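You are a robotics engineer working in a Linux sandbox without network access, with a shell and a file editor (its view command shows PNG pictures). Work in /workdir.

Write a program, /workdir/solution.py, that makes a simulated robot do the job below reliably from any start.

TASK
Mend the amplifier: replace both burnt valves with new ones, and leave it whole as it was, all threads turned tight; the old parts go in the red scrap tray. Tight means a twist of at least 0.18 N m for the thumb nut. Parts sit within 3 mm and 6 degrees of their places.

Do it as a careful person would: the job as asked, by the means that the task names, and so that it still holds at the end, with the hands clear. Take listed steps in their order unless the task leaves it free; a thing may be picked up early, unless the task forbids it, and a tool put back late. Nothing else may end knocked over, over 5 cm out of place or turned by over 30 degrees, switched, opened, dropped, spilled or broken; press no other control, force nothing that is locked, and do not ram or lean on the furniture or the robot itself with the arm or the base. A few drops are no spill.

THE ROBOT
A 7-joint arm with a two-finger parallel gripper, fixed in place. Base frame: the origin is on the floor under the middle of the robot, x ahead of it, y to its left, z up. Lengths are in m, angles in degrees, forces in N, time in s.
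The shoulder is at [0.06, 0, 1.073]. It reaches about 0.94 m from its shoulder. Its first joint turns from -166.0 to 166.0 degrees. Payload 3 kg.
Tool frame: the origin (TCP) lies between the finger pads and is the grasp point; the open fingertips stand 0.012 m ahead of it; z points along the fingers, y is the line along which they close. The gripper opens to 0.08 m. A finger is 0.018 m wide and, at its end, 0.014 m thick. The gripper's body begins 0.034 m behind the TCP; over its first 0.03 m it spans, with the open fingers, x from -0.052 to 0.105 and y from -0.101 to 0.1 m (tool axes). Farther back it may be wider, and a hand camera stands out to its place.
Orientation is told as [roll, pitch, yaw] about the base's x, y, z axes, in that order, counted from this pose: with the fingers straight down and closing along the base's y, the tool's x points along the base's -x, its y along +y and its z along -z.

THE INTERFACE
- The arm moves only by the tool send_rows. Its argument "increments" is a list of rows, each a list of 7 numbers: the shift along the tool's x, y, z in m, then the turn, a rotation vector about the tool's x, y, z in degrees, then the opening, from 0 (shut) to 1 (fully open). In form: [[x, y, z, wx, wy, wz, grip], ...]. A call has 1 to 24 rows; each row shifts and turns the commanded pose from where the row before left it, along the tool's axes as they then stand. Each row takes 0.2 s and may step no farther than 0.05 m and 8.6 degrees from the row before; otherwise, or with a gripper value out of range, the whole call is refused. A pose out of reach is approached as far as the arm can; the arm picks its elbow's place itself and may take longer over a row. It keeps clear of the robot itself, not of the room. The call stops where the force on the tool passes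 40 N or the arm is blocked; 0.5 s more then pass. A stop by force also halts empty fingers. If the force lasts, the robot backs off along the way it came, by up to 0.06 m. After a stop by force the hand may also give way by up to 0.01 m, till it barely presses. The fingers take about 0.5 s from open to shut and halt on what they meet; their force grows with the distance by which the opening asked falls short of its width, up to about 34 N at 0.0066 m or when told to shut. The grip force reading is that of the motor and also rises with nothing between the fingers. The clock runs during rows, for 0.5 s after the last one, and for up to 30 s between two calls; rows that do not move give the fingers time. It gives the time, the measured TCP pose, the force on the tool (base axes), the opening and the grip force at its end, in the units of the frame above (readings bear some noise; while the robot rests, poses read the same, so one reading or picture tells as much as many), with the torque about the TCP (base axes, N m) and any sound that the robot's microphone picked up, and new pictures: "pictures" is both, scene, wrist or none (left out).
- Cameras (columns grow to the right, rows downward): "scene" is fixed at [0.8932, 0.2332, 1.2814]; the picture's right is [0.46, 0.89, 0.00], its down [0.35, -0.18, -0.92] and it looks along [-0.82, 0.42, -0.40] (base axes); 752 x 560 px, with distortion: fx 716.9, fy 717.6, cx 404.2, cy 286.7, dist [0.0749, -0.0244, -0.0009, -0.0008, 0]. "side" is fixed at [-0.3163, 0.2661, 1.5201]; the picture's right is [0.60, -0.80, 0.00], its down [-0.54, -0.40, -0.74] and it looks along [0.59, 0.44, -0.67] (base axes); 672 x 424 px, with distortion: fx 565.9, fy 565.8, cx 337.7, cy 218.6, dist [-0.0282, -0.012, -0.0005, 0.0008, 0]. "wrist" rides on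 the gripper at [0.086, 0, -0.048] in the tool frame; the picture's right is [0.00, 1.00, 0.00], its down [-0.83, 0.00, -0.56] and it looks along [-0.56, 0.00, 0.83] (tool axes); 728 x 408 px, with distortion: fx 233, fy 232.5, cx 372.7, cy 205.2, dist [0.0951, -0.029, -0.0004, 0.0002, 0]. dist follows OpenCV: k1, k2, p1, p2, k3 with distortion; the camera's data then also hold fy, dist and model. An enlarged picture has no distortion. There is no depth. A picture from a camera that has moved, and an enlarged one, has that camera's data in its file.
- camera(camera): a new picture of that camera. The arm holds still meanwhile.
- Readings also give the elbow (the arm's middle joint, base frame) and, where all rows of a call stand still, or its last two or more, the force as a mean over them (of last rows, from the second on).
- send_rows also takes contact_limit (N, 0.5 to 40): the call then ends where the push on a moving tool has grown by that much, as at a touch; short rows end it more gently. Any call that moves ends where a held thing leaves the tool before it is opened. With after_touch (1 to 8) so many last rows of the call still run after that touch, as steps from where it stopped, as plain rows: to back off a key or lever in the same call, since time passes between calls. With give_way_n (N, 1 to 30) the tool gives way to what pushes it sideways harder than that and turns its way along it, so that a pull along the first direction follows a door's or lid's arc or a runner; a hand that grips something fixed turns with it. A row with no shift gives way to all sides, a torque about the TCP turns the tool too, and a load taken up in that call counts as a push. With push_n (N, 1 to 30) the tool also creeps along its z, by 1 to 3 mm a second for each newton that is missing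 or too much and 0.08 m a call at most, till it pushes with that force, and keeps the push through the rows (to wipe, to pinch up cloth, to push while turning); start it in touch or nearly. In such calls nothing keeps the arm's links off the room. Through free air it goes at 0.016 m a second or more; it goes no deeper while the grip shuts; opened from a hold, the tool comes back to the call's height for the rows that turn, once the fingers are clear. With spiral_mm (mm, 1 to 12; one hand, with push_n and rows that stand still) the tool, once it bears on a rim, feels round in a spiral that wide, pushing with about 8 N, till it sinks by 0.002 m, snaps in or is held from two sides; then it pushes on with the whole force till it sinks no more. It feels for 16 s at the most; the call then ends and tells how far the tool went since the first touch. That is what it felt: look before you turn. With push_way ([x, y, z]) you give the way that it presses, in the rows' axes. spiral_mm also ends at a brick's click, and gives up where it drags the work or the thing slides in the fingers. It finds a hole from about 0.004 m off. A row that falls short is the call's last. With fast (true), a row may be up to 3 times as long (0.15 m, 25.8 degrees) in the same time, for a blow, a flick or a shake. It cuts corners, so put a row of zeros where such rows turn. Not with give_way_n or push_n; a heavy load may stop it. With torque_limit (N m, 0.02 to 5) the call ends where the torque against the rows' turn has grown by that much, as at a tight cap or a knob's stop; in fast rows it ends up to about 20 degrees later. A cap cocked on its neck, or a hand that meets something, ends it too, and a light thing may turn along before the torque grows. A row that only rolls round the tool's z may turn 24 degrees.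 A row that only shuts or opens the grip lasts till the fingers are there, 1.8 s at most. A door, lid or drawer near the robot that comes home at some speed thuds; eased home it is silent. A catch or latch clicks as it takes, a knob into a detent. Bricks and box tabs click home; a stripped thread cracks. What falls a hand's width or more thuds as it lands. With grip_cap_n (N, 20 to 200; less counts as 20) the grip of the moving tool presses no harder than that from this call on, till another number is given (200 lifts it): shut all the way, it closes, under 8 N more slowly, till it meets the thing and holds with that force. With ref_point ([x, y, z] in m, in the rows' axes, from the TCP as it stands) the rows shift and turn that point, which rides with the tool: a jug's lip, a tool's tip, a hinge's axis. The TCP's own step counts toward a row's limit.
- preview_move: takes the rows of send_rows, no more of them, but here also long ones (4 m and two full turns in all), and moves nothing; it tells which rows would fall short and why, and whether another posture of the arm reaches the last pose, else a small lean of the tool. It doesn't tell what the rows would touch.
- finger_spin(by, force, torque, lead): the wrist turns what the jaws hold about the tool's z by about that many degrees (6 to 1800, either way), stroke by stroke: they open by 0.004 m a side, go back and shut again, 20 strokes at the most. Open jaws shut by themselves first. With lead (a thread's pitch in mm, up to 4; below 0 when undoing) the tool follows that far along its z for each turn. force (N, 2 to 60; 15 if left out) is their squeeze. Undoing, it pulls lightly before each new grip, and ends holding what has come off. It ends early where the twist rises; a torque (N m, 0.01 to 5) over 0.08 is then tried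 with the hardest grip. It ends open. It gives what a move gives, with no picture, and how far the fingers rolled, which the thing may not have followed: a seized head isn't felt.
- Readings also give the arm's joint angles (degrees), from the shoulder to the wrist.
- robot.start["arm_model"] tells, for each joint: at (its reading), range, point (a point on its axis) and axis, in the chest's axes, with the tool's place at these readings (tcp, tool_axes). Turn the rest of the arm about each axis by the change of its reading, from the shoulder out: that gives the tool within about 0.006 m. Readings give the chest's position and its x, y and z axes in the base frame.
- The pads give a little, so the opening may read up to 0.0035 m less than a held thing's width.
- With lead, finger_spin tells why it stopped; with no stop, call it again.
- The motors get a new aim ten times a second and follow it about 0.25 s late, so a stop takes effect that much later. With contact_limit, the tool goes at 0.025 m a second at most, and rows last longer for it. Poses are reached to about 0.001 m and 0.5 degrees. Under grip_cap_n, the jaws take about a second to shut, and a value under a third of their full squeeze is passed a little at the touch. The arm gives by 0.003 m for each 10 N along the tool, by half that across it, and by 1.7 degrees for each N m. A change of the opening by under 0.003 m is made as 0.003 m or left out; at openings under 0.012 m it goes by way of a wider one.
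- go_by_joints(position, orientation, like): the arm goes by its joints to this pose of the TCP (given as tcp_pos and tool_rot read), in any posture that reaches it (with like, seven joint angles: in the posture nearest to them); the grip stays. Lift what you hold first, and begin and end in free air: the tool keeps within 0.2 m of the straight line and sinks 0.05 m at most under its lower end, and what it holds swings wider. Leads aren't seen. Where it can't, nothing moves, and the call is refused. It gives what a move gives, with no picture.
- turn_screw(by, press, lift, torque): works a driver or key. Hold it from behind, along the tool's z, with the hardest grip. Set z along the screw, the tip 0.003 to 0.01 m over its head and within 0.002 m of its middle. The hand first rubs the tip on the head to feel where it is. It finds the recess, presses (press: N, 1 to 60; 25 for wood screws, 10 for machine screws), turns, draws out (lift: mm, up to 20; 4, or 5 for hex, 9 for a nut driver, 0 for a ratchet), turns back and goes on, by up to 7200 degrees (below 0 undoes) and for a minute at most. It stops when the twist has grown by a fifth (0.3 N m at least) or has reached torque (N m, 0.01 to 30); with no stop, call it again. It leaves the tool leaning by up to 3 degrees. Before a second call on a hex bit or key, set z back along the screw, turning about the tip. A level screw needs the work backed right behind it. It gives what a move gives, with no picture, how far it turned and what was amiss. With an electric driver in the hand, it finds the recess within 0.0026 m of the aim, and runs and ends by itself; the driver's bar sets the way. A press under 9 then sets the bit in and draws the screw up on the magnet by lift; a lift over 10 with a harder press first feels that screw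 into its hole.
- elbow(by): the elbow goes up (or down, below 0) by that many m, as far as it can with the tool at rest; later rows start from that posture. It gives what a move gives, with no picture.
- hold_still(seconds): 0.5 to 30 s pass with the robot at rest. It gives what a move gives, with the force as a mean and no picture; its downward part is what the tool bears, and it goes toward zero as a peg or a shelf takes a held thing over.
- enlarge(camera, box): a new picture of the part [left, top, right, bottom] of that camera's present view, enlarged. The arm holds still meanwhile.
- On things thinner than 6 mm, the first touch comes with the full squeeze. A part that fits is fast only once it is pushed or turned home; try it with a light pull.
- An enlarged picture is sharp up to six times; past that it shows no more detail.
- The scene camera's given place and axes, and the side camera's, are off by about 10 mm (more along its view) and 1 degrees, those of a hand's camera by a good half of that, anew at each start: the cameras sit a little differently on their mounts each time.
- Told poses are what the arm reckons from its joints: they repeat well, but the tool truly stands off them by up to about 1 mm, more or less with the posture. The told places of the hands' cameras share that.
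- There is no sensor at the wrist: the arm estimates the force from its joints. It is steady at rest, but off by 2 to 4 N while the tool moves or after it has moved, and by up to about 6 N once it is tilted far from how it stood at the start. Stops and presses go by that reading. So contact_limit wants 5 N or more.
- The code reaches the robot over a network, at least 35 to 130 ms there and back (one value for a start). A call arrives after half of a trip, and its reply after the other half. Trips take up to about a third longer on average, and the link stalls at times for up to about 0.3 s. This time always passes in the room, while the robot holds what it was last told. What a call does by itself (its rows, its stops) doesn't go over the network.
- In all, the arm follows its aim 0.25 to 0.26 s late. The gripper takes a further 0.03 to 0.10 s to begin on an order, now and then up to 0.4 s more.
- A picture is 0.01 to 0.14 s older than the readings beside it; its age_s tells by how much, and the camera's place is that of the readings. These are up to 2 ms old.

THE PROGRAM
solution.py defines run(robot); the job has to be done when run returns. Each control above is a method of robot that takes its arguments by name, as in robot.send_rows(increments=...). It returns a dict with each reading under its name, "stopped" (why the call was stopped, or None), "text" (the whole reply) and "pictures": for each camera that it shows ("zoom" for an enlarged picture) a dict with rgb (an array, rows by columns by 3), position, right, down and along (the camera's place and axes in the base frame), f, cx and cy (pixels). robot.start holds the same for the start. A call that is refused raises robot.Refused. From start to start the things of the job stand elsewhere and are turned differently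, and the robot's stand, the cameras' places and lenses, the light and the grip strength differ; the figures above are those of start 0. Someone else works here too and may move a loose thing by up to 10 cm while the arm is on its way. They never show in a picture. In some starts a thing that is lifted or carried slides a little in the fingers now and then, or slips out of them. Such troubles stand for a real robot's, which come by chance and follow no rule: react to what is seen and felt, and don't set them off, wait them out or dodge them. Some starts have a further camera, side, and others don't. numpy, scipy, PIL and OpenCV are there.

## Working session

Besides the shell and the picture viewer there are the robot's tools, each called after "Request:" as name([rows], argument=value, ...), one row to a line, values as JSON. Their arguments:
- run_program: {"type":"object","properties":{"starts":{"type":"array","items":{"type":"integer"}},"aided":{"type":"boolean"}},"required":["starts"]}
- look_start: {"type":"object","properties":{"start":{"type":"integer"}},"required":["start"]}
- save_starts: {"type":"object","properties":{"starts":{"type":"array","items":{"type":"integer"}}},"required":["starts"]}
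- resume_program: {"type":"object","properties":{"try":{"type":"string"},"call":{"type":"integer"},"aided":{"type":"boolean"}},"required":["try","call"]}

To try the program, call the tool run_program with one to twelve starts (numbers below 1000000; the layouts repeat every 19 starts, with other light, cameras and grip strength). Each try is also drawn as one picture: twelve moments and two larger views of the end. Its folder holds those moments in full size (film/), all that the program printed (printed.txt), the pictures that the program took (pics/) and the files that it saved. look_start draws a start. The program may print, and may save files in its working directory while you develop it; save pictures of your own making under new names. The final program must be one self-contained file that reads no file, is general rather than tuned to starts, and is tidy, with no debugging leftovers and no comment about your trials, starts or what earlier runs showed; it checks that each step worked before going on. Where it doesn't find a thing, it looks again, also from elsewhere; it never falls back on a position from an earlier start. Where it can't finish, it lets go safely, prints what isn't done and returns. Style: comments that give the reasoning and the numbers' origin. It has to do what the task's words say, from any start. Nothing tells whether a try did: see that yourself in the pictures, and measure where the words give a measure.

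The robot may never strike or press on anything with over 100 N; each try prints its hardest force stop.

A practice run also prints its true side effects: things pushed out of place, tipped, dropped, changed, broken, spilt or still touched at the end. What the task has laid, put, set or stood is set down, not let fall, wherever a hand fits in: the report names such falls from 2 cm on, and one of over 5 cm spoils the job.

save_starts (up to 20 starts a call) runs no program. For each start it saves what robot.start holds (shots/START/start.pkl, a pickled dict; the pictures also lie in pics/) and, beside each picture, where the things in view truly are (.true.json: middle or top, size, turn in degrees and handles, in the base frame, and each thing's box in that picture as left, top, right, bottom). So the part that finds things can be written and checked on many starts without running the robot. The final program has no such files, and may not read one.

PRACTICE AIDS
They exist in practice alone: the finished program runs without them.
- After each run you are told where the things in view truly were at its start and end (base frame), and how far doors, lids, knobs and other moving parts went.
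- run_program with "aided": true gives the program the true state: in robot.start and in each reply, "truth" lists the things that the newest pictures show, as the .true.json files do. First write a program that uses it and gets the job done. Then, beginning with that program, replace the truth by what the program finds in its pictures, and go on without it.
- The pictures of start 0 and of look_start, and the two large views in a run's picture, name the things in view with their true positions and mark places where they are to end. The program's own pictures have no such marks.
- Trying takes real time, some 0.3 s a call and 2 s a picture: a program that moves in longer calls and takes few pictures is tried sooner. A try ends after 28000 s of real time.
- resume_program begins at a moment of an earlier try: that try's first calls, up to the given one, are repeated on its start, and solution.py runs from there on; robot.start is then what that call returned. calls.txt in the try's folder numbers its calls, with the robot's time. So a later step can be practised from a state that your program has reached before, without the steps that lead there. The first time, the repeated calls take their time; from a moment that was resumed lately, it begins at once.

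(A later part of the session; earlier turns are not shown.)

```bash
cd /workdir/dev; cat p10_geom.py p15_shapes.py p20_arm.py p25_hand.py
```

```text
import contextlib
import copy
import functools
import itertools
from collections import namedtuple

import cv2
import numpy as np
from scipy import ndimage, optimize, spatial
from scipy.spatial.transform import Rotation

UP = np.array([0.0, 0.0, 1.0])
FINGERS_DOWN = np.diag([-1.0, 1.0, -1.0])      # the tool's axes at roll = pitch = yaw = 0


class GiveUp(Exception):
    """A step failed for good; the message says what was wrong."""


class NoRoom(Exception):
    """A step can't be done as things stand; another one may have to come first."""


class Mishap(Exception):
    """A step failed in a way that a fresh look at the named thing and another try may mend."""

    def __init__(self, name, message):
        super().__init__(f"{name}: {message}")
        self.name = name


# ---------------------------------------------------------------------------------------------
# Geometry. Lengths are in m, angles in degrees. A pose is a pair (position, rotation matrix).
# ---------------------------------------------------------------------------------------------

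def unit(v):
    v = np.asarray(v, float)
    return v / np.maximum(np.linalg.norm(v, axis=-1, keepdims=True), 1e-12)


def turn(axis, angle):
    return Rotation.from_rotvec(np.multiply.outer(angle, unit(axis)), degrees=True).as_matrix()


def rot_x(angle):
    return turn([1, 0, 0], angle)


def rot_y(angle):
    return turn([0, 1, 0], angle)


def rot_z(angle):
    return turn(UP, angle)


def rotvec(R):
    return Rotation.from_matrix(R).as_rotvec(degrees=True)


def from_rotvec(w):
    return Rotation.from_rotvec(w, degrees=True).as_matrix()


def wrap(angle, centre=0.0):
    return (angle - centre + 180.0) % 360.0 - 180.0 + centre


def heading(v):
    return np.degrees(np.arctan2(v[..., 1], v[..., 0]))


def direction(yaw, pitch=0.0):
    yaw, pitch = np.radians(yaw), np.radians(pitch)
    return np.array([np.cos(yaw) * np.cos(pitch), np.sin(yaw) * np.cos(pitch), np.sin(pitch)])


def angle_between(a, b):
    return np.degrees(np.arccos(np.clip(np.sum(unit(a) * unit(b), -1), -1, 1)))


def swing(a, b):
    """The smallest rotation that takes the direction a to b."""
    return turn(np.cross(a, b), angle_between(a, b))


def down(yaw):
    """The tool pointing straight down; its camera sits on the side opposite to the yaw."""
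    return rot_z(yaw) @ FINGERS_DOWN


def lean_and_twist(R):
    """Split a tool rotation into a lean from straight down (rotation vector) and a yaw."""
    lean = unit(np.cross(-UP, R[..., 2])) * angle_between(-UP, R[..., 2])[..., None]
    return lean, heading(-(from_rotvec(-lean) @ R)[..., 0])


def place(pose, points):
    """Points given in a pose's own frame, in the frame that the pose is given in."""
    return pose[0] + np.asarray(points, float) @ pose[1].T


def local(pose, points):
    return (np.asarray(points, float) - pose[0]) @ pose[1]


def chain(a, b):
    return place(a, b[0]), a[1] @ b[1]


def inverse(pose):
    return -pose[0] @ pose[1], pose[1].T


def ring(radius, z, x=0.0, y=0.0, count=48):
    a = np.linspace(0, 2 * np.pi, count, endpoint=False)
    return np.stack([x + radius * np.cos(a), y + radius * np.sin(a), np.full(count, z)], 1)


def rounded_rectangle(half_x, half_y, radius, z):
    corner = ring(radius, z, count=24)
    return np.vstack([np.roll(corner, -6 * k, 0)[:7] + [sx * (half_x - radius), sy * (half_y - radius), 0]
                      for k, (sx, sy) in enumerate([(1, 1), (-1, 1), (-1, -1), (1, -1)])])


def subdivide(loop, spacing):
    """Evenly spaced points round a closed loop."""
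    closed = np.vstack([loop, loop[:1]])
    along = np.concatenate([[0], np.cumsum(np.linalg.norm(np.diff(closed, axis=0), axis=1))])
    at = np.linspace(0, along[-1], max(8, int(along[-1] / spacing)), endpoint=False)
    return np.stack([np.interp(at, along, closed[:, k]) for k in range(3)], 1)


def silhouette(points, eye):
    """The loop that bounds a convex body, given by points of its surface, as seen from eye."""
    seen = (points - eye) @ swing(UP, points.mean(0) - eye)
    flat = (seen[:, :2] / seen[:, 2:]).astype(np.float32)
    return points[cv2.convexHull(1000 * flat, returnPoints=False)[:, 0]]


# Solids are functions that give the signed distance of points (base frame) from them.

def overshoot(excess):
    return np.linalg.norm(np.maximum(excess, 0), axis=-1) + np.minimum(excess.max(-1), 0)


def box(pose, low, high):
    middle, half = np.add(high, low) / 2, np.subtract(high, low) / 2
    return lambda points: overshoot(np.abs(local(pose, points) - middle) - half)


def cylinder(pose, radius, low, high, x=0.0, y=0.0):
    def distance(points):
        p = local(pose, points) - [x, y, (low + high) / 2]
        return overshoot(np.stack([np.hypot(p[..., 0], p[..., 1]) - radius,
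                                   np.abs(p[..., 2]) - (high - low) / 2], -1))
    return distance


def capsule(pose, radius, low, high):
    def distance(points):
        p = local(pose, points)
        return np.linalg.norm(p - np.clip(p, [0, 0, low], [0, 0, high]), axis=-1) - radius
    return distance


def nearest(solids, points):
    distance = np.full(np.shape(points)[:-1], np.inf)
    for solid in solids:
        distance = np.minimum(distance, solid(points))
    return distance


# ---------------------------------------------------------------------------------------------
# The arm: kinematics from the robot's own model, and straight moves made of rows.
# ---------------------------------------------------------------------------------------------

def wrist_bend(q):
    """How far the hand is bent down from the forearm, and how far aside.

    Bent up past straight, the wrist is apt to flip over, and the more so if it is bent aside too.
    """
    return q[..., 5] * np.cos(np.radians(q[..., 4])), q[..., 5] * np.sin(np.radians(q[..., 4]))


class Kinematics:
    def __init__(self, start):
        model = start["arm_model"]
        chest, axes = np.array(start["chest position"]), np.array(start["chest axes"]).T
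        self.at = np.array(model["at"], float)
        self.low, self.high = np.array(model["range"], float).T
        self.comfort = self.low + 8.0, self.high - 8.0
        self.comfort[0][3] = 38.0       # the elbow is straight at 27 degrees; this leaves about 3 mm of reach
        self.points = chest + np.array(model["point"]) @ axes.T
        self.axes = unit(np.array(model["axis"]) @ axes.T)
        self.tcp = chest + axes @ model["tcp"]
        self.tool = Rotation.from_matrix(axes @ np.array(model["tool_axes"]).T).as_matrix()
        self.shoulder = self.points[0]

    def forward(self, q):
        """Tool poses, and each joint's point and axis, for many sets of joint angles."""
        R, t = np.tile(np.eye(3), (len(q), 1, 1)), np.zeros((len(q), 3))
        points, axes = [], []
        for j in range(7):
            points.append(R @ self.points[j] + t)
            axes.append(R @ self.axes[j])
            R = R @ turn(self.axes[j], q[:, j] - self.at[j])
            t = points[-1] - R @ self.points[j]
        return R @ self.tcp + t, R @ self.tool, np.stack(points, 1), np.stack(axes, 1)

    def azimuth(self, p):
        return heading(p - self.shoulder)

    def easiest_twist(self, p):
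        """The tool's yaw at which joint 7 is in the middle of its range."""
        return self.azimuth(p) - (self.low[6] + self.high[6]) / 2

    def toward(self, q, p, R, wish=0.0):
        """One step of the joints toward tool poses, as near to the wished step as will do; and their errors."""
        tcp, tool, points, axes = self.forward(q)
        error = np.hstack([p - tcp, 0.2 * np.radians(rotvec(R @ tool.transpose(0, 2, 1)))])
        J = np.concatenate([np.cross(axes, tcp[:, None] - points), 0.2 * axes], 2)
        JT, wish = J.transpose(0, 2, 1), np.radians(wish + np.zeros_like(q))
        step = wish + (J @ np.linalg.solve(JT @ J + 1e-4 * np.eye(6), error[..., None] - JT @ wish[..., None]))[..., 0]
        step *= np.minimum(1.0, 0.35 / np.abs(step).max(1, keepdims=True).clip(1e-9))
        return q + np.degrees(step), np.linalg.norm(error, axis=1)

    def solve(self, p, R, twist=None):
        """Elbow-up joint angles for many poses, and which poses are reached with some reserve.

        Joint 7 undoes the yaw against the reach; twist, a yaw that is not wrapped, tells its winding.
        """
        p, R = np.reshape(p, (-1, 3)), np.reshape(R, (-1, 3, 3))
        wrist = p - 0.2 * R[..., 2]
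        twist = wrap(lean_and_twist(R)[1], self.easiest_twist(wrist)) if twist is None else twist
        rest = np.tile([0.0, 25.0, 0.0, 100.0, 0.0, 55.0, 0.0], (len(p), 1))
        rest[:, 0], rest[:, 6] = self.azimuth(wrist), self.azimuth(wrist) - twist
        q = np.clip(rest, *self.comfort)
        for step in range(40):
            # Early on, the spare freedom is used to keep the elbow up (joint 3 near zero).
            q, error = self.toward(q, p, R, (rest - q) * [0, 0, 0.3 * (step < 20), 0, 0, 0, 0])
            q = np.clip(q, *self.comfort)
        return q, error < 0.001

    def follow(self, q, p, R):
        """The joint angles along a path of close poses, and how hard each step is on the arm.

        The arm always makes the smallest joint move that will do. Where the wrist is nearly straight,
        that can still be a wild swing, which then winds it up against its stops.
        """
        track = [q[None]]
        for pose in zip(p[1:], R[1:]):
            track.append(self.toward(track[-1], *pose)[0])
        track = np.concatenate(track)
        beyond = np.abs(track - np.clip(track, *self.comfort)).max(1)
        swing = np.abs(np.diff(track, axis=0, prepend=track[:1])).max(1)
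        return track, np.maximum(0, beyond - max(beyond[0], 3.0)) / 5 + np.maximum(0, swing - 9.0) / 2


FULL_OPENING = 0.08


class Arm:
    def __init__(self, robot):
        self.robot = robot
        self.kin = Kinematics(robot.start)
        self.asked_opening = robot.start["opening"]
        self.note(robot.start)

    def note(self, reply):
        self.reply = reply
        self.p = np.array(reply["tcp_pos"], float)
        self.R = Rotation.from_euler("xyz", reply["tool_rot"], degrees=True).as_matrix() @ FINGERS_DOWN
        self.q = np.array(reply["joint angles"], float)
        self.force = np.array(reply["wrist_force"], float)
        self.opening = reply["opening"]
        return reply

    def send(self, steps, **options):
        """Send rows of six numbers, with the present grip. Returns why they stopped, if they did."""
        rows = [[*map(float, step), float(np.clip(self.asked_opening / FULL_OPENING, 0, 1))] for step in steps]
        for first in range(0, len(rows), 24):
            reply = self.note(self.robot.send_rows(increments=rows[first:first + 24], **options))
            if "out of reach" in reply["text"] or "robot's body" in (reply["stopped"] or ""):
                return "out of reach"
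            if reply["stopped"]:
                return reply["stopped"]
        return None

    def set_opening(self, opening, **options):
        self.asked_opening = opening
        return self.send([np.zeros(6)], **options)

    def station(self, p, R, q):
        """A pose as seven numbers that can be blended: place, lean, and the yaw as the wrist is wound."""
        lean, twist = lean_and_twist(R)
        return np.array([*p, *lean, wrap(twist, self.kin.azimuth(p) - q[6] - q[4] * np.cos(np.radians(q[5])))])

    def here(self):
        return self.station(self.p, self.R, self.q)

    def path(self, stations, step, angle=7.5):
        """Close poses along straight legs from here on: their places, rotations and yaws."""
        blend = [self.here()]
        for station in stations:
            leg = station - blend[-1]
            count = max(np.linalg.norm(leg[:3]) / step, (np.linalg.norm(leg[3:6]) + abs(leg[6])) / angle)
            blend += list(np.linspace(blend[-1], station, int(np.ceil(count)) + 1)[1:])
        blend = np.array(blend)
        return blend[:, :3], from_rotvec(blend[:, 3:6]) @ down(blend[:, 6]), blend[:, 6]

    def pass_through(self, p, R, **options):
        """Move through close poses, of which the first is the present one."""
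        steps = [[*R[k].T @ (p[k + 1] - p[k]), *rotvec(R[k].T @ R[k + 1])] for k in range(len(p) - 1)]
        return self.send(steps, **options)

    def go(self, stations, step, **options):
        return self.pass_through(*self.path(stations, step)[:2], **options)

    def move(self, p, R=None, step=0.035, **options):
        """A short, straight move."""
        return self.go([self.station(p, self.R if R is None else R, self.q)], step, **options)

    def shift(self, by, step=0.002, **options):
        """Shift the commanded pose (base axes). Unlike move, this keeps up a push or a pull."""
        count = int(max(1, np.ceil(np.linalg.norm(by) / step - 1e-6)))
        return self.send([np.concatenate([self.R.T @ by / count, np.zeros(3)])] * count, **options)


# ---------------------------------------------------------------------------------------------
# The hand's shape in the tool frame: the data sheet's figures, the rest measured in side views.
# ---------------------------------------------------------------------------------------------

FINGERTIP = 0.012                       # ahead of the TCP
PAD_HALF_WIDTH, PAD_THICKNESS = 0.009, 0.0145
WRIST_CAMERA = np.array([0.086, 0.0, -0.048])


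def skin(sections, spacing):
    """Points on a body given by its rectangular sections (z, x low, x high, y low, y high)."""
    sections = np.array(sections, float)
    levels = np.concatenate([np.linspace(a, b, int(np.ceil(np.abs(b - a)[0] / spacing)) + 1)
                             for a, b in zip(sections, sections[1:])])
    points = []
    for k, (z, x0, x1, y0, y1) in enumerate(levels):
        xs, ys = (np.linspace(a, b, int(np.ceil((b - a) / spacing)) + 1) for a, b in ((x0, x1), (y0, y1)))
        points += [(x, y, z) for x in xs for y in ys if k == 0 or x in (x0, x1) or y in (y0, y1)]
    return np.unique(np.round(points, 5), axis=0)


FINGER = np.vstack([
    skin([(FINGERTIP, -0.009, 0.009, 0, PAD_THICKNESS), (-0.006, -0.009, 0.009, 0, 0.015)], 0.005),
    skin([(-0.006, -0.009, 0.009, 0, 0.015), (-0.024, -0.0105, 0.0105, 0.007, 0.0265),
          (-0.034, -0.0105, 0.0105, 0.012, 0.0265)], 0.011)])
HAND_BODY = np.vstack([
    skin([(-0.034, -0.019, 0.019, -0.101, 0.101), (-0.045, -0.023, 0.023, -0.104, 0.104)], 0.012),
    skin([(-0.045, -0.023, 0.023, -0.104, 0.104), (-0.125, -0.030, 0.030, -0.104, 0.104)], 0.027),
    skin([(-0.045, -0.053, -0.029, -0.018, 0.018), (-0.086, -0.053, -0.029, -0.018, 0.018)], 0.012),
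    skin([(-0.047, 0.084, 0.097, -0.016, 0.016), (-0.072, 0.072, 0.114, -0.016, 0.016),     # camera
          (-0.088, 0.045, 0.100, -0.016, 0.016), (-0.102, 0.02, 0.05, -0.008, 0.008)], 0.012),
    *[ring(0.048, z, count=16) for z in (-0.100, -0.125, -0.150, -0.175)],                  # flange
    *[ring(0.056, z, count=16) for z in (-0.190, -0.215, -0.240, -0.265, -0.290)],          # the last motor
    *[ring(0.028, z, 0.0, y, 8) for z in (-0.120, -0.150) for y in (-0.072, 0.072)]])       # its lugs
LINK_RADIUS = 0.062


def finger_points(opening):
    one = FINGER + [0, opening / 2, 0]
    return np.stack([one, one * [1, -1, 1]])
```

```bash
cd /workdir/dev; cat p50_motion.py p60_plan.py
```

```text
# ---------------------------------------------------------------------------------------------
# Getting about: a model of the bench that every move and every viewpoint is checked against.
# ---------------------------------------------------------------------------------------------

AMPLE = 0.03        # a gap so wide that more is of no use
HOVER = 0.045       # the hand comes and goes straight up, by more than the loose things' height
TOUCH = 6.0         # N; the force reading is off by up to 4 N while the arm moves


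class Scene:
    """Where things are. A thing's name is its kind, with a number if there are several."""

    def __init__(self):
        self.bench = BENCH_GUESS
        self.poses = {}
        self.frame = ORIGIN     # where the amplifier first stood
        self.edge = -np.inf     # of the bench's front, along that frame's y
        self.clutter = []       # solids for whatever else stands on the bench
        self.ignored = []       # things that are thought away, to see whether they are in the way

    def solids(self, *without):
        solids = [lambda points: points[..., 2] - self.bench] if "bench" not in without else []
        for name, pose in self.poses.items():
            if name not in (*without, *self.ignored):
                solids += SOLIDS[kind(name)](pose)
        return solids + (self.clutter if "clutter" not in without else [])


class Mover(Arm):
    def __init__(self, robot):
        self.scene = Scene()
        self.mount = np.zeros(6)
        self.held = None        # name of the thing in the hand
        self.in_hand = None     # and its pose in the tool frame
        self.failed = []        # tool poses at which something went wrong
        self.bumps = 0
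        super().__init__(robot)
        self.camera = WRIST_CAMERA, self.R.T @ View(robot.start["pictures"]["wrist"]).told[1]

    def gaps(self, p, R, points, solids):
        """For each of many tool poses, the least distance of the tool's points from the solids."""
        middle = (points.min(0) + points.max(0)) / 2
        radius = np.linalg.norm(points - middle, axis=1).max()
        gaps = np.full(len(p), AMPLE)
        for solid in solids:
            near = (solid(p + R @ middle) < radius + AMPLE) & (gaps > -AMPLE / 3)
            if near.any():
                there = solid(p[near, None] + points @ R[near].transpose(0, 2, 1))
                gaps[near] = np.minimum(gaps[near], there.min(1))
        return gaps

    def link_gaps(self, q, solids):
        joints = self.kin.forward(q)[2]
        links = np.concatenate([np.linspace(joints[:, 3], joints[:, 5], 8, axis=1),
                                np.linspace(joints[:, 5], joints[:, 6], 3, axis=1)], 1)
        return nearest(solids, links).min(1) - LINK_RADIUS

    def body_gaps(self, p, R, q, solids):
        """The same for the hand's body and the arm's links."""
        return np.minimum(self.link_gaps(q, solids), self.gaps(p, R, HAND_BODY, solids))

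    def tips(self):
        """Points of the fingers and of what they hold."""
        points = finger_points(self.opening if self.held else max(self.opening, self.asked_opening)).reshape(-1, 3)
        return np.vstack([points, place(self.in_hand, SKINS[kind(self.held)])]) if self.held else points

    def clearances(self, p, R, q):
        solids = self.scene.solids()
        return np.minimum(self.body_gaps(p, R, q, solids), self.gaps(p, R, self.tips(), solids))

    def at_ease(self, station):
        """The nearest station that points straight down at 0.47 to 0.62 m, where no joint is near a stop."""
        out = (station[:3] - self.kin.shoulder) * [1, 1, 0]
        p = station[:3] - out + unit(out) * np.clip(np.linalg.norm(out), 0.47, 0.62)
        return np.array([*p, 0, 0, 0, np.clip(station[6], *self.kin.easiest_twist(p) + [-140, 140])])

    def over(self, station, height):
        return np.array([*station[:2], max(station[2], self.scene.bench + height), *station[3:]])

    def goal_station(self, p, R):
        return self.station(p, R, self.kin.solve(p, R)[0][0])

    def route(self, goal, worst=8.0):
        """The stations of a free way to a goal, or None. Low ways come first: a fall from them is short."""
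        start = self.here()
        ways, higher_end = [[goal]], max(start[2], goal[2]) - self.scene.bench
        for detour in (False, True):
            for height in sorted([0.06, 0.09, 0.13, 0.18, 0.205, 0.23, 0.28, 0.34, higher_end]):
                rise, fall = self.over(start, height), self.over(goal, height)
                ways.append([rise, *map(self.at_ease, (rise, fall) if detour else ()), fall, goal])
        best = None
        for way in ways:
            p, R, _ = self.path(way, 0.012, 6.0)
            q, strain = self.kin.follow(self.q, p, R)
            gaps = self.clearances(p, R, q)
            # The arm cuts corners, so 15 mm are kept, and 10 more for a load that may have slid;
            # except near ends that are closer by design.
            ends = np.minimum(*(gaps[k] + 0.1 * np.linalg.norm(p - p[k], axis=1) for k in (0, -1)))
            lacking = np.max(np.minimum(0.025 if self.held else 0.015, ends - 0.002) - gaps)
            flaws = 1000 * max(0.0, lacking) + strain.sum()
            if flaws < worst and gaps.min() > min(gaps[0], gaps[-1], 0.004) - 0.002:
                best, worst = way, flaws
            if worst == 0:
                break
        return best

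    def travel(self, p, R, way=None):
        goal = self.goal_station(p, R)
        for attempt in range(3):
            if attempt == 2:
                self.regroup(goal)
            self.raise_elbow()
            way = way or self.route(goal, worst=40.0)
            if way is None:
                continue
            places, turns, _ = self.path(way, 0.025 if self.held else 0.04)
            stopped, way = self.pass_through(places, turns), None
            if stopped is None:
                return self.raise_elbow()
            if stopped != "out of reach":
                self.failed.append((p, R))
                self.bumps += 1
                if self.bumps > 3:
                    raise GiveUp("the arm keeps bumping into things that it does not know of")
                raise Mishap(self.closest(), "the arm bumped into something there")
            say('SHORT', attempt, self.p - p, self.q)
            # A joint is at its stop; a few rows back along the way free it.
            at = np.argmin(np.linalg.norm(places - self.p, axis=1) + np.linalg.norm(rotvec(turns @ self.R.T), axis=1) / 200)
            back = slice(max(0, at - 6), at)
            self.go([self.station(*pose, self.q) for pose in zip(places[back][::-1], turns[back][::-1])], 0.04)
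        self.failed.append((p, R))
        raise NoRoom("the arm finds no way there")

    def regroup(self, goal):
        """Get out of a wound-up posture, by the joints and above the card, the tallest thing here."""
        self.go([self.over(self.here(), 0.36)], 0.025)
        p, R, twist = (column[-1] for column in self.path([self.at_ease(self.over(goal, 0.36))], 1.0))
        angles = Rotation.from_matrix(R @ FINGERS_DOWN).as_euler("xyz", degrees=True)
        try:
            self.note(self.robot.go_by_joints(position=p.tolist(), orientation=angles.tolist(),
                                              like=self.kin.solve(p, R, twist)[0][0].tolist()))
        except self.robot.Refused:
            self.go([self.at_ease(self.here())], 0.025)

    def closest(self):
        """The name of the thing nearest to the hand and its load."""
        points = place((self.p, self.R), np.vstack([self.tips(), HAND_BODY]))
        return min(self.scene.poses, key=lambda name: nearest(SOLIDS[kind(name)](self.scene.poses[name]), points).min())

    def raise_elbow(self):
        """The arm lets its elbow sag over time, which brings the forearm down to the things."""
        q, reached = self.kin.solve(self.p, self.R, self.here()[6])
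        sag = self.kin.forward(q)[2][0, 3, 2] - self.kin.forward(self.q[None])[2][0, 3, 2]
        if reached[0] and abs(self.q[2] - q[0, 2]) > 15 and sag > 0.02:
            self.note(self.robot.elbow(by=float(sag)))

    def lower(self, p, R, beyond=0.0):
        """Go straight down to a pose, feeling for a touch. Returns how far above it the hand ended.

        A stop takes 0.25 s; at 2.5 mm a row, the push then peaks at about 10 N over the touch.
        A jerk of the arm can pass for a touch, but not twice at one height.
        """
        last = np.inf
        for _ in range(4):
            stations = [self.station([*p[:2], z], R, self.q) for z in (self.p[2], p[2] - beyond)]
            stopped = self.go(stations, 0.0025, contact_limit=TOUCH)
            say('lower', 1000 * (self.p - p))
            if "was asked" not in (stopped or "") or self.p[2] < p[2] + 0.0035 or abs(self.p[2] - last) < 0.0015:
                break
            last = self.p[2]
            self.rise(0.006)
        return self.p[2] - p[2]

    def rise(self, by=HOVER):
        self.move(self.p + by * UP, step=0.012)

    def feel_top(self, point, doubt):
        """The height of a flat top near this point, by the shut fingertips; None if they meet none."""
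        self.asked_opening = 0.0
        p, R = point + FINGERTIP * UP, down(self.kin.easiest_twist(point) - 45)
        self.travel(p + (doubt + 0.005) * UP, R)
        lowest = doubt + 0.005
        height = self.lower(p - lowest * UP, R) - lowest
        self.rise()
        return point[2] + height if height > -doubt else None

    def picture(self, target=None, radius=0.0):
        """The hand camera's view; with a target, enlarged to that radius round it."""
        if target is None:
            view = View(self.robot.camera(camera="wrist")["pictures"]["wrist"], self.mount)
        else:
            lens = self.lens_at(self.p, self.R)
            pixels = lens.project(target + radius * np.vstack([np.eye(3), -np.eye(3)]) @ lens.pose()[1].T)
            size = np.array(lens.rgb.shape[1::-1])
            half = size / 2 * np.clip((np.ptp(pixels, axis=0) / size).max(), 1 / 6, 1)   # sharp up to 6 times
            centre = np.clip((pixels.min(0) + pixels.max(0)) / 2, half, size - half)
            reply = self.robot.enlarge(camera="wrist", box=[int(v) for v in (*(centre - half), *(centre + half))])
            view = View(reply["pictures"]["zoom"], self.mount)
        # The picture's own told place is a millimetre off the TCP's; hand and eye have to agree.
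        view.told = place((self.p, self.R), WRIST_CAMERA), view.told[1]
        return view.without(place((self.p, self.R), finger_points(self.opening)), 0.002)

    def held_pose(self):
        return chain((self.p, self.R), self.in_hand)

    def lens_at(self, p, R):
        """The hand camera as it would stand at a tool pose."""
        view = View(self.robot.start["pictures"]["wrist"], self.mount)
        view.told = chain((p, R), self.camera)
        return view

    def viewpoint(self, target, radius, distance, azimuth, elevation, yaw=None, lean=(0.0, 0.0, 0.0)):
        """A pose that shows the target from about that side and the way there, or None.

        All figures are wishes; reach, obstacles and the picture's borders overrule them.
        """
        wish = direction(azimuth, elevation)
        ways = unit([wish + [x, y, 0] for x in np.arange(-3, 4) * 0.2 for y in np.arange(-3, 4) * 0.2])
        eyes = np.concatenate([target + ways * distance * k for k in (1.0, 1.25, 1.6)])
        eye_cost = np.concatenate([angle_between(ways, wish) / 10 + k for k in (0, 1.5, 4)])
        solids = self.scene.solids()
        sight = np.linspace(target + radius * unit(eyes - target), eyes, 25, axis=1)
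        eye_cost[nearest(solids, sight).min(1) < 0] += 20
        outward = np.cross(-UP, unit((target - self.kin.shoulder) * [1, 1, 0]))
        leans = [(np.add(lean, k * outward), abs(k) / 12) for k in (0, 15, 30, 45, -15)]
        yaws = np.arange(0, 360, 15.0)
        easiest = self.kin.easiest_twist(target)
        wished_yaw = self.here()[6] if yaw is None else wrap(yaw, easiest)
        yaw_cost = np.abs(wrap(yaws, easiest) - wished_yaw) / (90 if yaw is None else 15)
        R = np.array([from_rotvec(w) @ down(a) for w, _ in leans for a in yaws])
        cost = eye_cost[:, None] + np.concatenate([yaw_cost + c for _, c in leans])
        seen = np.einsum("ei,rij->erj", target - eyes, R @ self.camera[1])
        # The target belongs between the picture's top and the fingers, 40 and 22 degrees off its middle.
        spread = np.degrees(np.arctan(radius / np.linalg.norm(target - eyes, axis=1)))[:, None]
        row, column = (np.degrees(np.arctan2(seen[..., k], seen[..., 2])) for k in (1, 0))
        lowest = -12 if self.held else 22
        cost += (np.maximum(0, spread - 40 - row) + np.maximum(0, row + spread - lowest)) / 2 + (column / 25) ** 2
        order = np.argsort(cost, axis=None)[:1500]
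        for batch in np.split(order, 30):
            e, r = np.unravel_index(batch, cost.shape)
            p = eyes[e] - R[r] @ self.camera[0]
            q, reached = self.kin.solve(p, R[r])
            gaps = self.clearances(p, R[r], q)
            for k in np.flatnonzero(reached & (wrist_bend(q)[0] > 10) & (gaps > 0.02) & (self.tried(p, R[r]) < 0.5))[:3]:
                way = self.route(self.goal_station(p[k], R[r[k]]))
                if way:
                    return p[k], R[r[k]], way
        return None

    def tried(self, p, R):
        """For each pose, how often something went wrong at one that takes up about the same room."""
        count = np.zeros(len(p))
        for q, turned in self.failed:
            closing = 90 - np.abs(90 - angle_between(R[..., 1], turned[:, 1]))
            count += np.exp(-(np.linalg.norm(p - q, axis=1) / 0.03) ** 2 - (closing / 25) ** 2
                            - (angle_between(R[..., 2], turned[:, 2]) / 25) ** 2)
        return count

    def look(self, target, radius, distance=0.2, azimuth=0.0, elevation=90.0, **wishes):
        for _ in range(3):
            found = self.viewpoint(target, radius, distance, azimuth, elevation, **wishes)
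            if found is None:
                self.regroup(self.here())
                continue
            with contextlib.suppress(NoRoom):
                self.travel(*found)
                return self.picture(target, radius)
        raise GiveUp("no place to look from is within reach")


# ---------------------------------------------------------------------------------------------
# Choosing a grasp: it has to have room and be within reach both where a thing is and where it goes.
# ---------------------------------------------------------------------------------------------

# pose: the tool in the thing's frame, closing along its y; gap: each open finger's distance from it.
Grasp = namedtuple("Grasp", "pose width gap cost")
# start and goal are the thing's poses; cost is the sum of all that is not ideal about them.
Plan = namedtuple("Plan", "name grasp start goal cost")

FINGER_ROOM = 0.0015    # what is left of the pictures' and the arm's errors, 1 mm each
BODY_ROOM = 0.005       # the hand's body is known less well


def grasp_at(point, width, pitch=0.0, flip=0, rise=0.0, gap=0.005, cost=0.0):
    """A grasp that comes down the thing's z, or leans toward its x by pitch; rise makes it shallow."""
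    R = rot_y(-pitch) @ down(flip)
    return Grasp((np.array(point) - rise * R[:, 2], R), width, gap, cost)


def side_grasps():
    """Across a lying valve's glass or base. The pads reach at least 4 mm past its middle."""
    return [grasp_at([0, 0, along], 2 * radius, pitch, flip, rise, gap, a + b + c + abs(pitch - 70) / 30)
            for along, radius, a in ((0.040, GLASS_RADIUS, 0), (0.032, GLASS_RADIUS, 0.2), (0.049, GLASS_RADIUS, 0.3),
                                     (0.055, GLASS_RADIUS, 1.5), (0.010, BASE_RADIUS, 1))
            for rise, b in ((-0.001, 0), (0.002, 0.3), (0.005, 1), (0.008, 2.5))
            for gap, c in ((0.005, 0), (0.0025, 1.5))
            for pitch in range(40, 141, 10) for flip in (0, 180)]


def end_grasps():
    """From a lying valve's dome to the rim of its base, for one that has no room at its sides.

    End to end it is 86 mm, more than the jaws open, but 18 to 25 degrees askew it is 74 mm. With
    the pads' middle 19.5 mm off its origin, both touch 4 mm inside their edge and miss the pins.
    """
    grasps = []
    for skew in (18, 25):
        for side in (-120, -90, -60, 60, 90, 120):      # where the rim is touched; 0 is on top
            outward, _, closing = (rot_z(180 + side) @ rot_y(-skew)).T
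            low = -BASE_RADIUS * np.sin(np.radians(skew))
            high = DOME_CENTRE * closing[2] + GLASS_RADIUS
            along = unit([1, 0, 0] - closing[0] * closing)
            for y in (closing, -closing):
                R = np.column_stack([np.cross(y, along), y, along])
                corner = np.abs(outward @ R).sum() - 1      # a pad set corner first juts out farther
                p = (0.0198 + 0.006 * corner) * outward + (low + high) / 2 * closing
                grasps += [Grasp((p - rise * along, R), high - low, (FULL_OPENING - high + low) / 2, 5 * corner + cost)
                           for rise, cost in ((0.0, 4.0), (0.003, 4.3), (0.006, 5.5)) if rise < 0.005 or abs(side) > 60]
    return grasps


def top_grasps(pitches):
    """Over a standing valve's dome. The deeper it is held, the farther it can slide without falling."""
    return [grasp_at([0, 0, z], 2 * GLASS_RADIUS, pitch, flip, gap=0.0055, cost=cost)
            for pitch in pitches for z, cost in ((0.044, 0), (0.050, 1), (0.057, 3)) for flip in (0, 180)]


def holder_grasps():
    return [grasp_at([x, 0, z], 2 * HOLDER_HALF[1], pitch, flip, 0.0, gap, 30 * abs(x) + abs(pitch) / 15 + a + b)
            for x in np.arange(-5, 6) * 0.011 for pitch in (-30, -15, 0, 15, 30) for flip in (0, 180)
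            for z, a in ((0.019, 0), (0.024, 1)) for gap, b in ((0.006, 0), (0.003, 1.5))]


def bar_grasps():
    """Across its width. The first two come straight down on its middle, 2 mm short of its underside."""
    return [grasp_at([x, 0, 0.004], 2 * BAR_HALF[1], pitch, flip, 0.0098 + 0.00012 * abs(pitch), gap,
                     80 * abs(x) + abs(pitch) / 10 + cost)
            for x in (0, -0.016, 0.016, -0.032, 0.032, -0.046, 0.046) for pitch in (0, -15, 15, -30, 30, -45, 45)
            for gap, cost in ((0.008, 0), (0.003, 2)) for flip in (0, 180)]


def nut_grasps():
    """Across its head, from any side, with the pads at least 4 mm past its widest part.

    The first comes straight down, 3 mm short of its underside.
    """
    return [grasp_at([0, 0, 0.010], 2 * NUT_RADIUS, pitch, flip, rise, gap, pitch / 30 + a + b)
            for pitch in range(0, 181, 10) for rise, a in ((0.0048, 0), (0.007, 0.5), (0.009, 2), (0.011, 3))
            for gap, b in ((0.009, 0), (0.003, 2)) for flip in (0, 180)
            if FINGERTIP - rise + 0.005 * abs(direction(pitch)[0]) > 0.004]


def nut_end_grasps():
    """From its top to its underside, for a nut on its side that has no room round its head."""
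    poses = [chain(([0, 0, NUT_HEIGHT / 2], rot_x(90)), grasp_at([0, 0, 0], NUT_HEIGHT, rise=0.003, flip=flip).pose)
             for flip in (0, 180)]
    return [Grasp(pose, NUT_HEIGHT, gap, cost) for pose in poses for gap, cost in ((0.007, 3), (0.003, 5))]


def fingertip_touches(point):
    """The shut fingertips on a point, flat or with one edge, at any yaw."""
    touches = []
    for about, angle in [(rot_x, 0), *itertools.product((rot_x, rot_y), (-40, -20, 20, 40))]:
        R = about(angle) @ down(0)
        tips = finger_points(0.0).reshape(-1, 3) @ R.T
        lowest = tips[tips[:, 2] < tips[:, 2].min() + 0.0005].mean(0)
        touches += [Grasp(chain((point, rot_z(yaw)), (-lowest, R)), 0.0, 0.0, abs(angle) / 15) for yaw in range(0, 360, 30)]
    return touches


def spun(pose, angles, cost=0.0):
    """A round thing's pose, turned about its own axis, as (pose, cost) pairs; cost is per degree."""
    return [((pose[0], pose[1] @ rot_z(angle)), cost * abs(angle)) for angle in angles]


def cheapest(plans):
    return min((plan for plan in plans if plan), key=lambda plan: plan.cost, default=None)


def resting(sort, point, R):
    """The pose in which a thing rests on the level of point, with its middle over that point."""
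    skin = SKINS[sort] @ R.T
    middle = (skin.min(0) + skin.max(0)) / 2
    return point - [middle[0], middle[1], skin[:, 2].min()], R


class Planner(Mover):
    caution = 1.0           # the share of these two rooms that is insisted on

    def rate(self, name, pairs):
        """The cost of each (thing's pose, grasp) pair; infinite where there is no room or no reach."""
        p, R = (np.array(column) for column in zip(*[chain(pose, grasp.pose) for pose, grasp in pairs]))
        opening = np.array([grasp.width + 2 * grasp.gap for _, grasp in pairs])
        solids = self.scene.solids(name)
        # The hand feels its way down, so its fingertips need no room over the bench itself.
        beside = self.scene.solids(name, "bench") + [lambda points: points[..., 2] - self.scene.bench + FINGER_ROOM]
        fingers, body, wrist = np.zeros(len(p)), np.full(len(p), -np.inf), np.zeros(len(p))
        for value in np.unique(opening):
            these = opening == value
            fingers[these] = self.gaps(p[these], R[these], finger_points(value).reshape(-1, 3), beside)
        left = fingers > self.caution * FINGER_ROOM
        if left.any():
            body[left] = self.gaps(p[left], R[left], HAND_BODY, solids)
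        for height in (0.0, HOVER):
            left = body > self.caution * BODY_ROOM
            if left.any():
                q, reached = self.kin.solve(p[left] + height * UP, R[left])
                gaps = self.body_gaps(p[left] + height * UP, R[left], q, solids)
                body[left] = np.where(reached, np.minimum(body[left], gaps), -np.inf)
                ahead, aside = wrist_bend(q)
                wrist[left] += ramp(ahead, 15, -5) * (1 + np.abs(aside) / 10)
        lean = angle_between(R[:, :, 2], -UP)
        # finger_spin and every later turn are better off with the wrist away from its end stops.
        twist = wrap(lean_and_twist(R)[1] - self.kin.easiest_twist(p))
        cost = (3 * ramp(fingers, 0.005, FINGER_ROOM) ** 2 + 3 * ramp(body, 0.020, BODY_ROOM) ** 2
                + (lean / 60) ** 2 + (twist / 200) ** 2 + wrist + 6 * self.tried(p, R))
        return np.where(body > self.caution * BODY_ROOM, cost, np.inf)

    def plan(self, name, grasps, starts, goals):
        """The best way to take a thing to one of its goals, or None. Starts and goals are (pose, cost)."""
        if not goals:
            return None
        first = self.rate(name, [(pose, grasp) for grasp in grasps for pose, _ in starts]).reshape(len(grasps), -1)
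        first += np.add.outer([grasp.cost for grasp in grasps], [cost for _, cost in starts])
        goal_costs, order = np.array([cost for _, cost in goals]), np.argsort(first.min(1))
        best = None
        # The grasps that suit the start best are tried at the goals, some 200 pairs at a time.
        for batch in np.array_split(order, min(len(order), len(order) * len(goals) // 200 + 1))[:60]:
            if first[batch].min() + goal_costs.min() >= (best.cost if best else np.inf):
                break
            total = self.rate(name, [(pose, grasps[k]) for k in batch for pose, _ in goals]).reshape(len(batch), -1)
            total += np.add.outer(first[batch].min(1), goal_costs)
            if total.min() < (best.cost if best else np.inf):
                k, goal = np.unravel_index(total.argmin(), total.shape)
                best = Plan(name, grasps[batch[k]], starts[first[batch[k]].argmin()][0], goals[goal][0], total.min())
        return best

    def free_places(self, name, turns, room, near, count, avoid=None):
        """(pose, cost) pairs for a thing on bare bench, with room round it, the nearest to a point first."""
        frame, sort = self.scene.frame, kind(name)
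        points = plane(frame, (-0.36, 0.50), (-0.34, 0.16), 0.0, 0.015).reshape(-1, 3)
        distance = np.linalg.norm((points - self.kin.shoulder)[:, :2], axis=1)
        solids = self.scene.solids(name, "bench") + [lambda points: local(frame, points)[..., 1] - self.scene.edge]
        if avoid is not None:
            tree = spatial.cKDTree(avoid)
            solids.append(lambda points: tree.query(points)[0] - 0.006)
        # Between 0.33 and 0.76 m from the shoulder, the hand can point straight down at any yaw.
        points = points[(distance > 0.33) & (distance < 0.76) & (nearest(solids, points + 0.01 * UP) > room)]
        # Round things may roll when they are let go.
        brink = 10 * ramp(local(frame, points)[:, 1] - self.scene.edge, 0.07, 0.02) * (sort in ("new", "nut"))
        places = []
        for R, turn_cost in turns:
            p = points + resting(sort, np.zeros(3), R)[0]
            gaps = self.gaps(p, np.broadcast_to(R, (len(p), 3, 3)), SKINS[sort], solids)
            cost = turn_cost + 10 * np.linalg.norm(points - near, axis=1) + 3 * ramp(gaps, AMPLE, room) + brink
            places += [((p[k], R), cost[k]) for k in np.argsort(cost) if gaps[k] > room][:max(3, count // len(turns))]
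        return sorted(places, key=lambda pair: pair[1])[:count]
```

```bash
cd /workdir/dev; cat p80_handle.py; cat main.py; cat tape.py
```

```text
# ---------------------------------------------------------------------------------------------
# Taking and putting.
# ---------------------------------------------------------------------------------------------

GRIP = 40.0             # N; above what the jaws have, but under a cap they shut gently
STILL = np.zeros(6)


class Handler(Finder):
    def __init__(self, robot):
        self.grasp = None       # the latest one
        self.doubted = {}       # the last known poses of things that have to be looked at again
        self.vetoed = None      # the thing that a picture from the hover has just failed to show
        self.snapped = False    # whether a snap was heard since the latest grip
        self.refusals = 0       # how often the held thing would not go where it should
        super().__init__(robot)

    def note(self, reply):
        """Every reply is checked for a slip."""
        super().note(reply)
        self.snapped |= "snap" in reply["text"]
        name = self.held
        if name:
            gone = self.opening < 0.005 or "left the tool" in (reply["stopped"] or "")
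            if gone or abs(self.opening - self.grasp.width) > 0.006:
                self.doubted[name] = self.held_pose()
                self.held, self.grasp = None if gone else name, self.grasp._replace(width=self.opening)
                raise Mishap(name, "it slipped out of the fingers" if gone else "it turned in the fingers")
        return reply

    def check_from_hover(self, name):
        """Things get moved. A view may also just be a poor one, so it can't object twice running."""
        if not self.confirm(name) and self.vetoed != name:
            self.vetoed = name
            raise Mishap(name, "it does not seem to be where it was")
        self.vetoed = None

    def fail(self, tool, name, message):
        """Give up this try; the next one will avoid this pose of the tool if it can."""
        self.failed.append(tool)
        self.refusals += 1
        raise Mishap(name, message)

    def grip(self, plan):
        """Go to a thing, look at it once more from just above, and shut the jaws on it."""
        name, grasp = plan.name, plan.grasp
        tool = chain(plan.start, grasp.pose)
        say('PLAN', name, plan.cost, 1000 * grasp.pose[0], grasp.pose[1][:, 2], 1000 * grasp.width, 'goal', 1000 * local(self.scene.frame, middle(name, plan.goal)))
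        self.grasp, self.asked_opening = grasp, grasp.width + 2 * grasp.gap
        self.travel(tool[0] + HOVER * UP, tool[1])
        before = self.scene.poses[name]
        self.check_from_hover(name)
        p, R = chain(self.scene.poses[name], chain(inverse(before), tool))
        if self.lower(p, R) > 0.0035:
            self.fail(tool, name, "a finger met something on its way down")
        self.set_opening(0.0, grip_cap_n=GRIP)
        # The pads give, so the opening reads up to 3.5 mm short.
        if not -0.004 < self.opening - grasp.width < 0.003:
            self.misses += (middle(name, before),) * (self.opening < 0.002)
            self.fail(tool, name, "the jaws did not shut to its width")
        self.hold(name)

    def hold(self, name):
        self.held, self.in_hand = name, inverse(self.grasp.pose)
        self.snapped, self.refusals, self.misses = False, 0, ()
        self.scene.poses.pop(name, None)

    def take(self, plan):
        """Grip a thing and lift it. The bar comes off its stud and then straight out over the front."""
        off_stud = plan.name == "bar" and self.mounted("bar")
        self.grip(plan)
        self.lift(STUD_TOP - POST_TOP + 0.006 if off_stud else HOVER)
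        if off_stud:
            self.step_out()

    def lift(self, by):
        """Raise the held thing. None weighs 2 N, so with a pull of 12 it is caught and would drag others along."""
        p, before, name = self.p, self.force[2], self.held
        self.rise(by)
        if self.force[2] < min(before, 0.0) - 12:
            self.move(p, step=0.012)
            self.release((p, self.R))
            self.doubted["amp"] = self.scene.poses["amp"]
            raise Mishap(name, "it is caught")

    def step_out(self):
        """From over the stud to over the bench; between the amplifier's parts the hand can't pick up."""
        self.move(self.p + 0.08 * direction(self.front()), step=0.02)

    def carry(self, goals):
        """Bring the held thing over the best of these goals, and return the tool's pose for it."""
        costs = self.rate(self.held, [(pose, self.grasp) for pose, _ in goals]) + [cost for _, cost in goals] if goals else []
        if not np.isfinite(costs).any():
            raise NoRoom(f"there is no room where {self.held} should go")
        p, R = chain(goals[np.argmin(costs)][0], self.grasp.pose)
        self.travel(p + HOVER * UP, R)
        self.picture(middle(self.held, self.held_pose()), 0.06)  #DEV
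        return p, R

    def open_jaws(self):
        self.set_opening(self.grasp.width + 2 * self.grasp.gap)

    def release(self, tool):
        """Let go of the held thing, which should now rest as that pose of the tool has it."""
        name, self.held = self.held, None
        self.scene.poses[name] = self.doubted[name] = chain(tool, self.in_hand)
        self.open_jaws()
        self.rise()

    def set_down(self, p, R):
        """Lower the held thing till it touches.

        If that is much too soon, something is in the way. If it is so at other places too, the thing
        has slid in the fingers, and the touch is the bench after all.
        """
        if self.lower(p, R, beyond=0.015) > 0.012 * (1 + self.refusals):
            self.fail((p, R), self.closest(), f"{self.held} met something on its way down")
        self.release((p, R))

    def feel_in(self, p, R, rim, spiral):
        """Lower a part into its place; if it lands on a rim, this high up, feel round for the way in.

        Returns how far above its place it ends.
        """
        if 0.6 * rim < self.lower(p, R, beyond=0.008) < rim + 0.005:
            self.send([STILL] * 3, push_n=8, push_way=(self.R.T @ -UP).tolist(), spiral_mm=spiral)
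            say('spiral', 1000 * (self.p - p))
        return self.p[2] - p[2]

    def push_home(self):
        """Push harder in steps of about 4 N till the socket snaps, then ease off without pulling.

        It snaps at about 22 N, and a few millimetres of pull would pop the valve out again.
        """
        stopped, pushed = None, 0.0
        while not (self.snapped or stopped) and self.force[2] < 32 and pushed < 0.034:
            stopped = self.shift(-0.002 * UP)
            pushed = 0.0 if stopped else pushed + 0.002     # a stop takes the push back by itself
        say('pushed', pushed, self.p, self.force, self.snapped)
        self.shift(max(0.0, pushed - 0.002) * UP)

    def back_off(self):
        """After a mishap: open the jaws unless they hold something properly, and get clear."""
        if not self.held and self.asked_opening < self.opening + 0.002:
            self.set_opening(self.opening + 0.01)
        if self.clearances(self.p[None], self.R[None], self.q[None])[0] < 0.02:
            self.rise()

    def let_go_here(self):
        """The last resort: set the held thing down on whatever is under it."""
        self.lower(np.append(self.p[:2], self.scene.bench + FINGERTIP), self.R)
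        self.release((self.p, self.R))


# ---- development harness (not part of the final program) ----
import pickle as _pk, time as _time, traceback as _tb
_SKIP=('time','tcp_pos','tool_rot','wrist_force','torque','opening','grasp_force','joint angles','elbow','chest position','chest axes','joints allow a turn about the tool\'s z of','mean force','stops so far','stopped','truth')
_LOGFILE='log.txt'
def say(*a):
    with open(_LOGFILE,'a') as f: print(*[np.round(x,4).tolist() if isinstance(x,(np.ndarray,np.floating,float)) else x for x in a],file=f)
def read_tape(path):
    out=[]
    with open(path,'rb') as f:
        while True:
            try: out.append(_pk.load(f))
            except EOFError: return out
class Tape:
    def __init__(self,robot,old=None,upto=0,out='tape.pkl'):
        self._r=robot; self._old=old; self._upto=upto; self.n=0; self._f=open(out,'wb') if out else None
        self.start=old[0][2] if old else robot.start
        self.Refused=robot.Refused if robot else Exception
        self.last=self.start; self._dump(('start',{},self.start))
    def _dump(self,x):
        if self._f: _pk.dump(x,self._f); self._f.flush()
    def __getattr__(self,name):
        def call(**k):
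            if name=='preview_move' and self._r: return self._r.preview_move(**k)
            self.n+=1
            if self.n<=self._upto:
                if self.n>=len(self._old): raise SystemExit('tape ended')
                n0,k0,r=self._old[self.n]
                if n0!=name: raise SystemExit(f'tape differs at {self.n}: {n0} vs {name}')
            else:
                try: r=getattr(self._r,name)(**k)
                except self.Refused as e:
                    say(self.n,name,'REFUSED',str(e)[:200]); self.n-=1; raise
            self._dump((name,k,r)); self.last=r
            a={x:(f'{len(v)}r' if x=='increments' else np.round(v,3).tolist() if not isinstance(v,str) else v) for x,v in k.items()}
            if name in('camera','enlarge'): say(f'#{self.n}',name,*a.values())
            else:
                extra=[l[:170] for l in r['text'].split('\n') if l.strip() and l.split(':')[0] not in _SKIP]
                say(f'#{self.n}',name[:6],*[f'{x[:7]}={v}' if x!='increments' else v for x,v in a.items()],'t%.0f'%r['time'],r['tcp_pos'],np.round(r['tool_rot']).astype(int).tolist(),'F',np.round(r['wrist_force']).astype(int).tolist(),'Tz',r['torque'][2],'o',r['opening'],round(r['grasp_force']),'q',np.round(r['joint angles']).astype(int).tolist(),(r['stopped'] or '').split('; the comm')[0].replace('the force on the tool changed by as much as was asked','TOUCH'),*[x for x in extra if not x.startswith('stopped in')])
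            return r
        return call
RESUME=None
_run=run
def run(robot):
    global TAPE
    TAPE=Tape(robot,read_tape(f'/workdir/runs/{RESUME[0]}/tape.pkl'),RESUME[1]) if RESUME else Tape(robot)
    try: _run(TAPE)
    except Exception:
        say(_tb.format_exc()); print(_tb.format_exc()[-600:])
```

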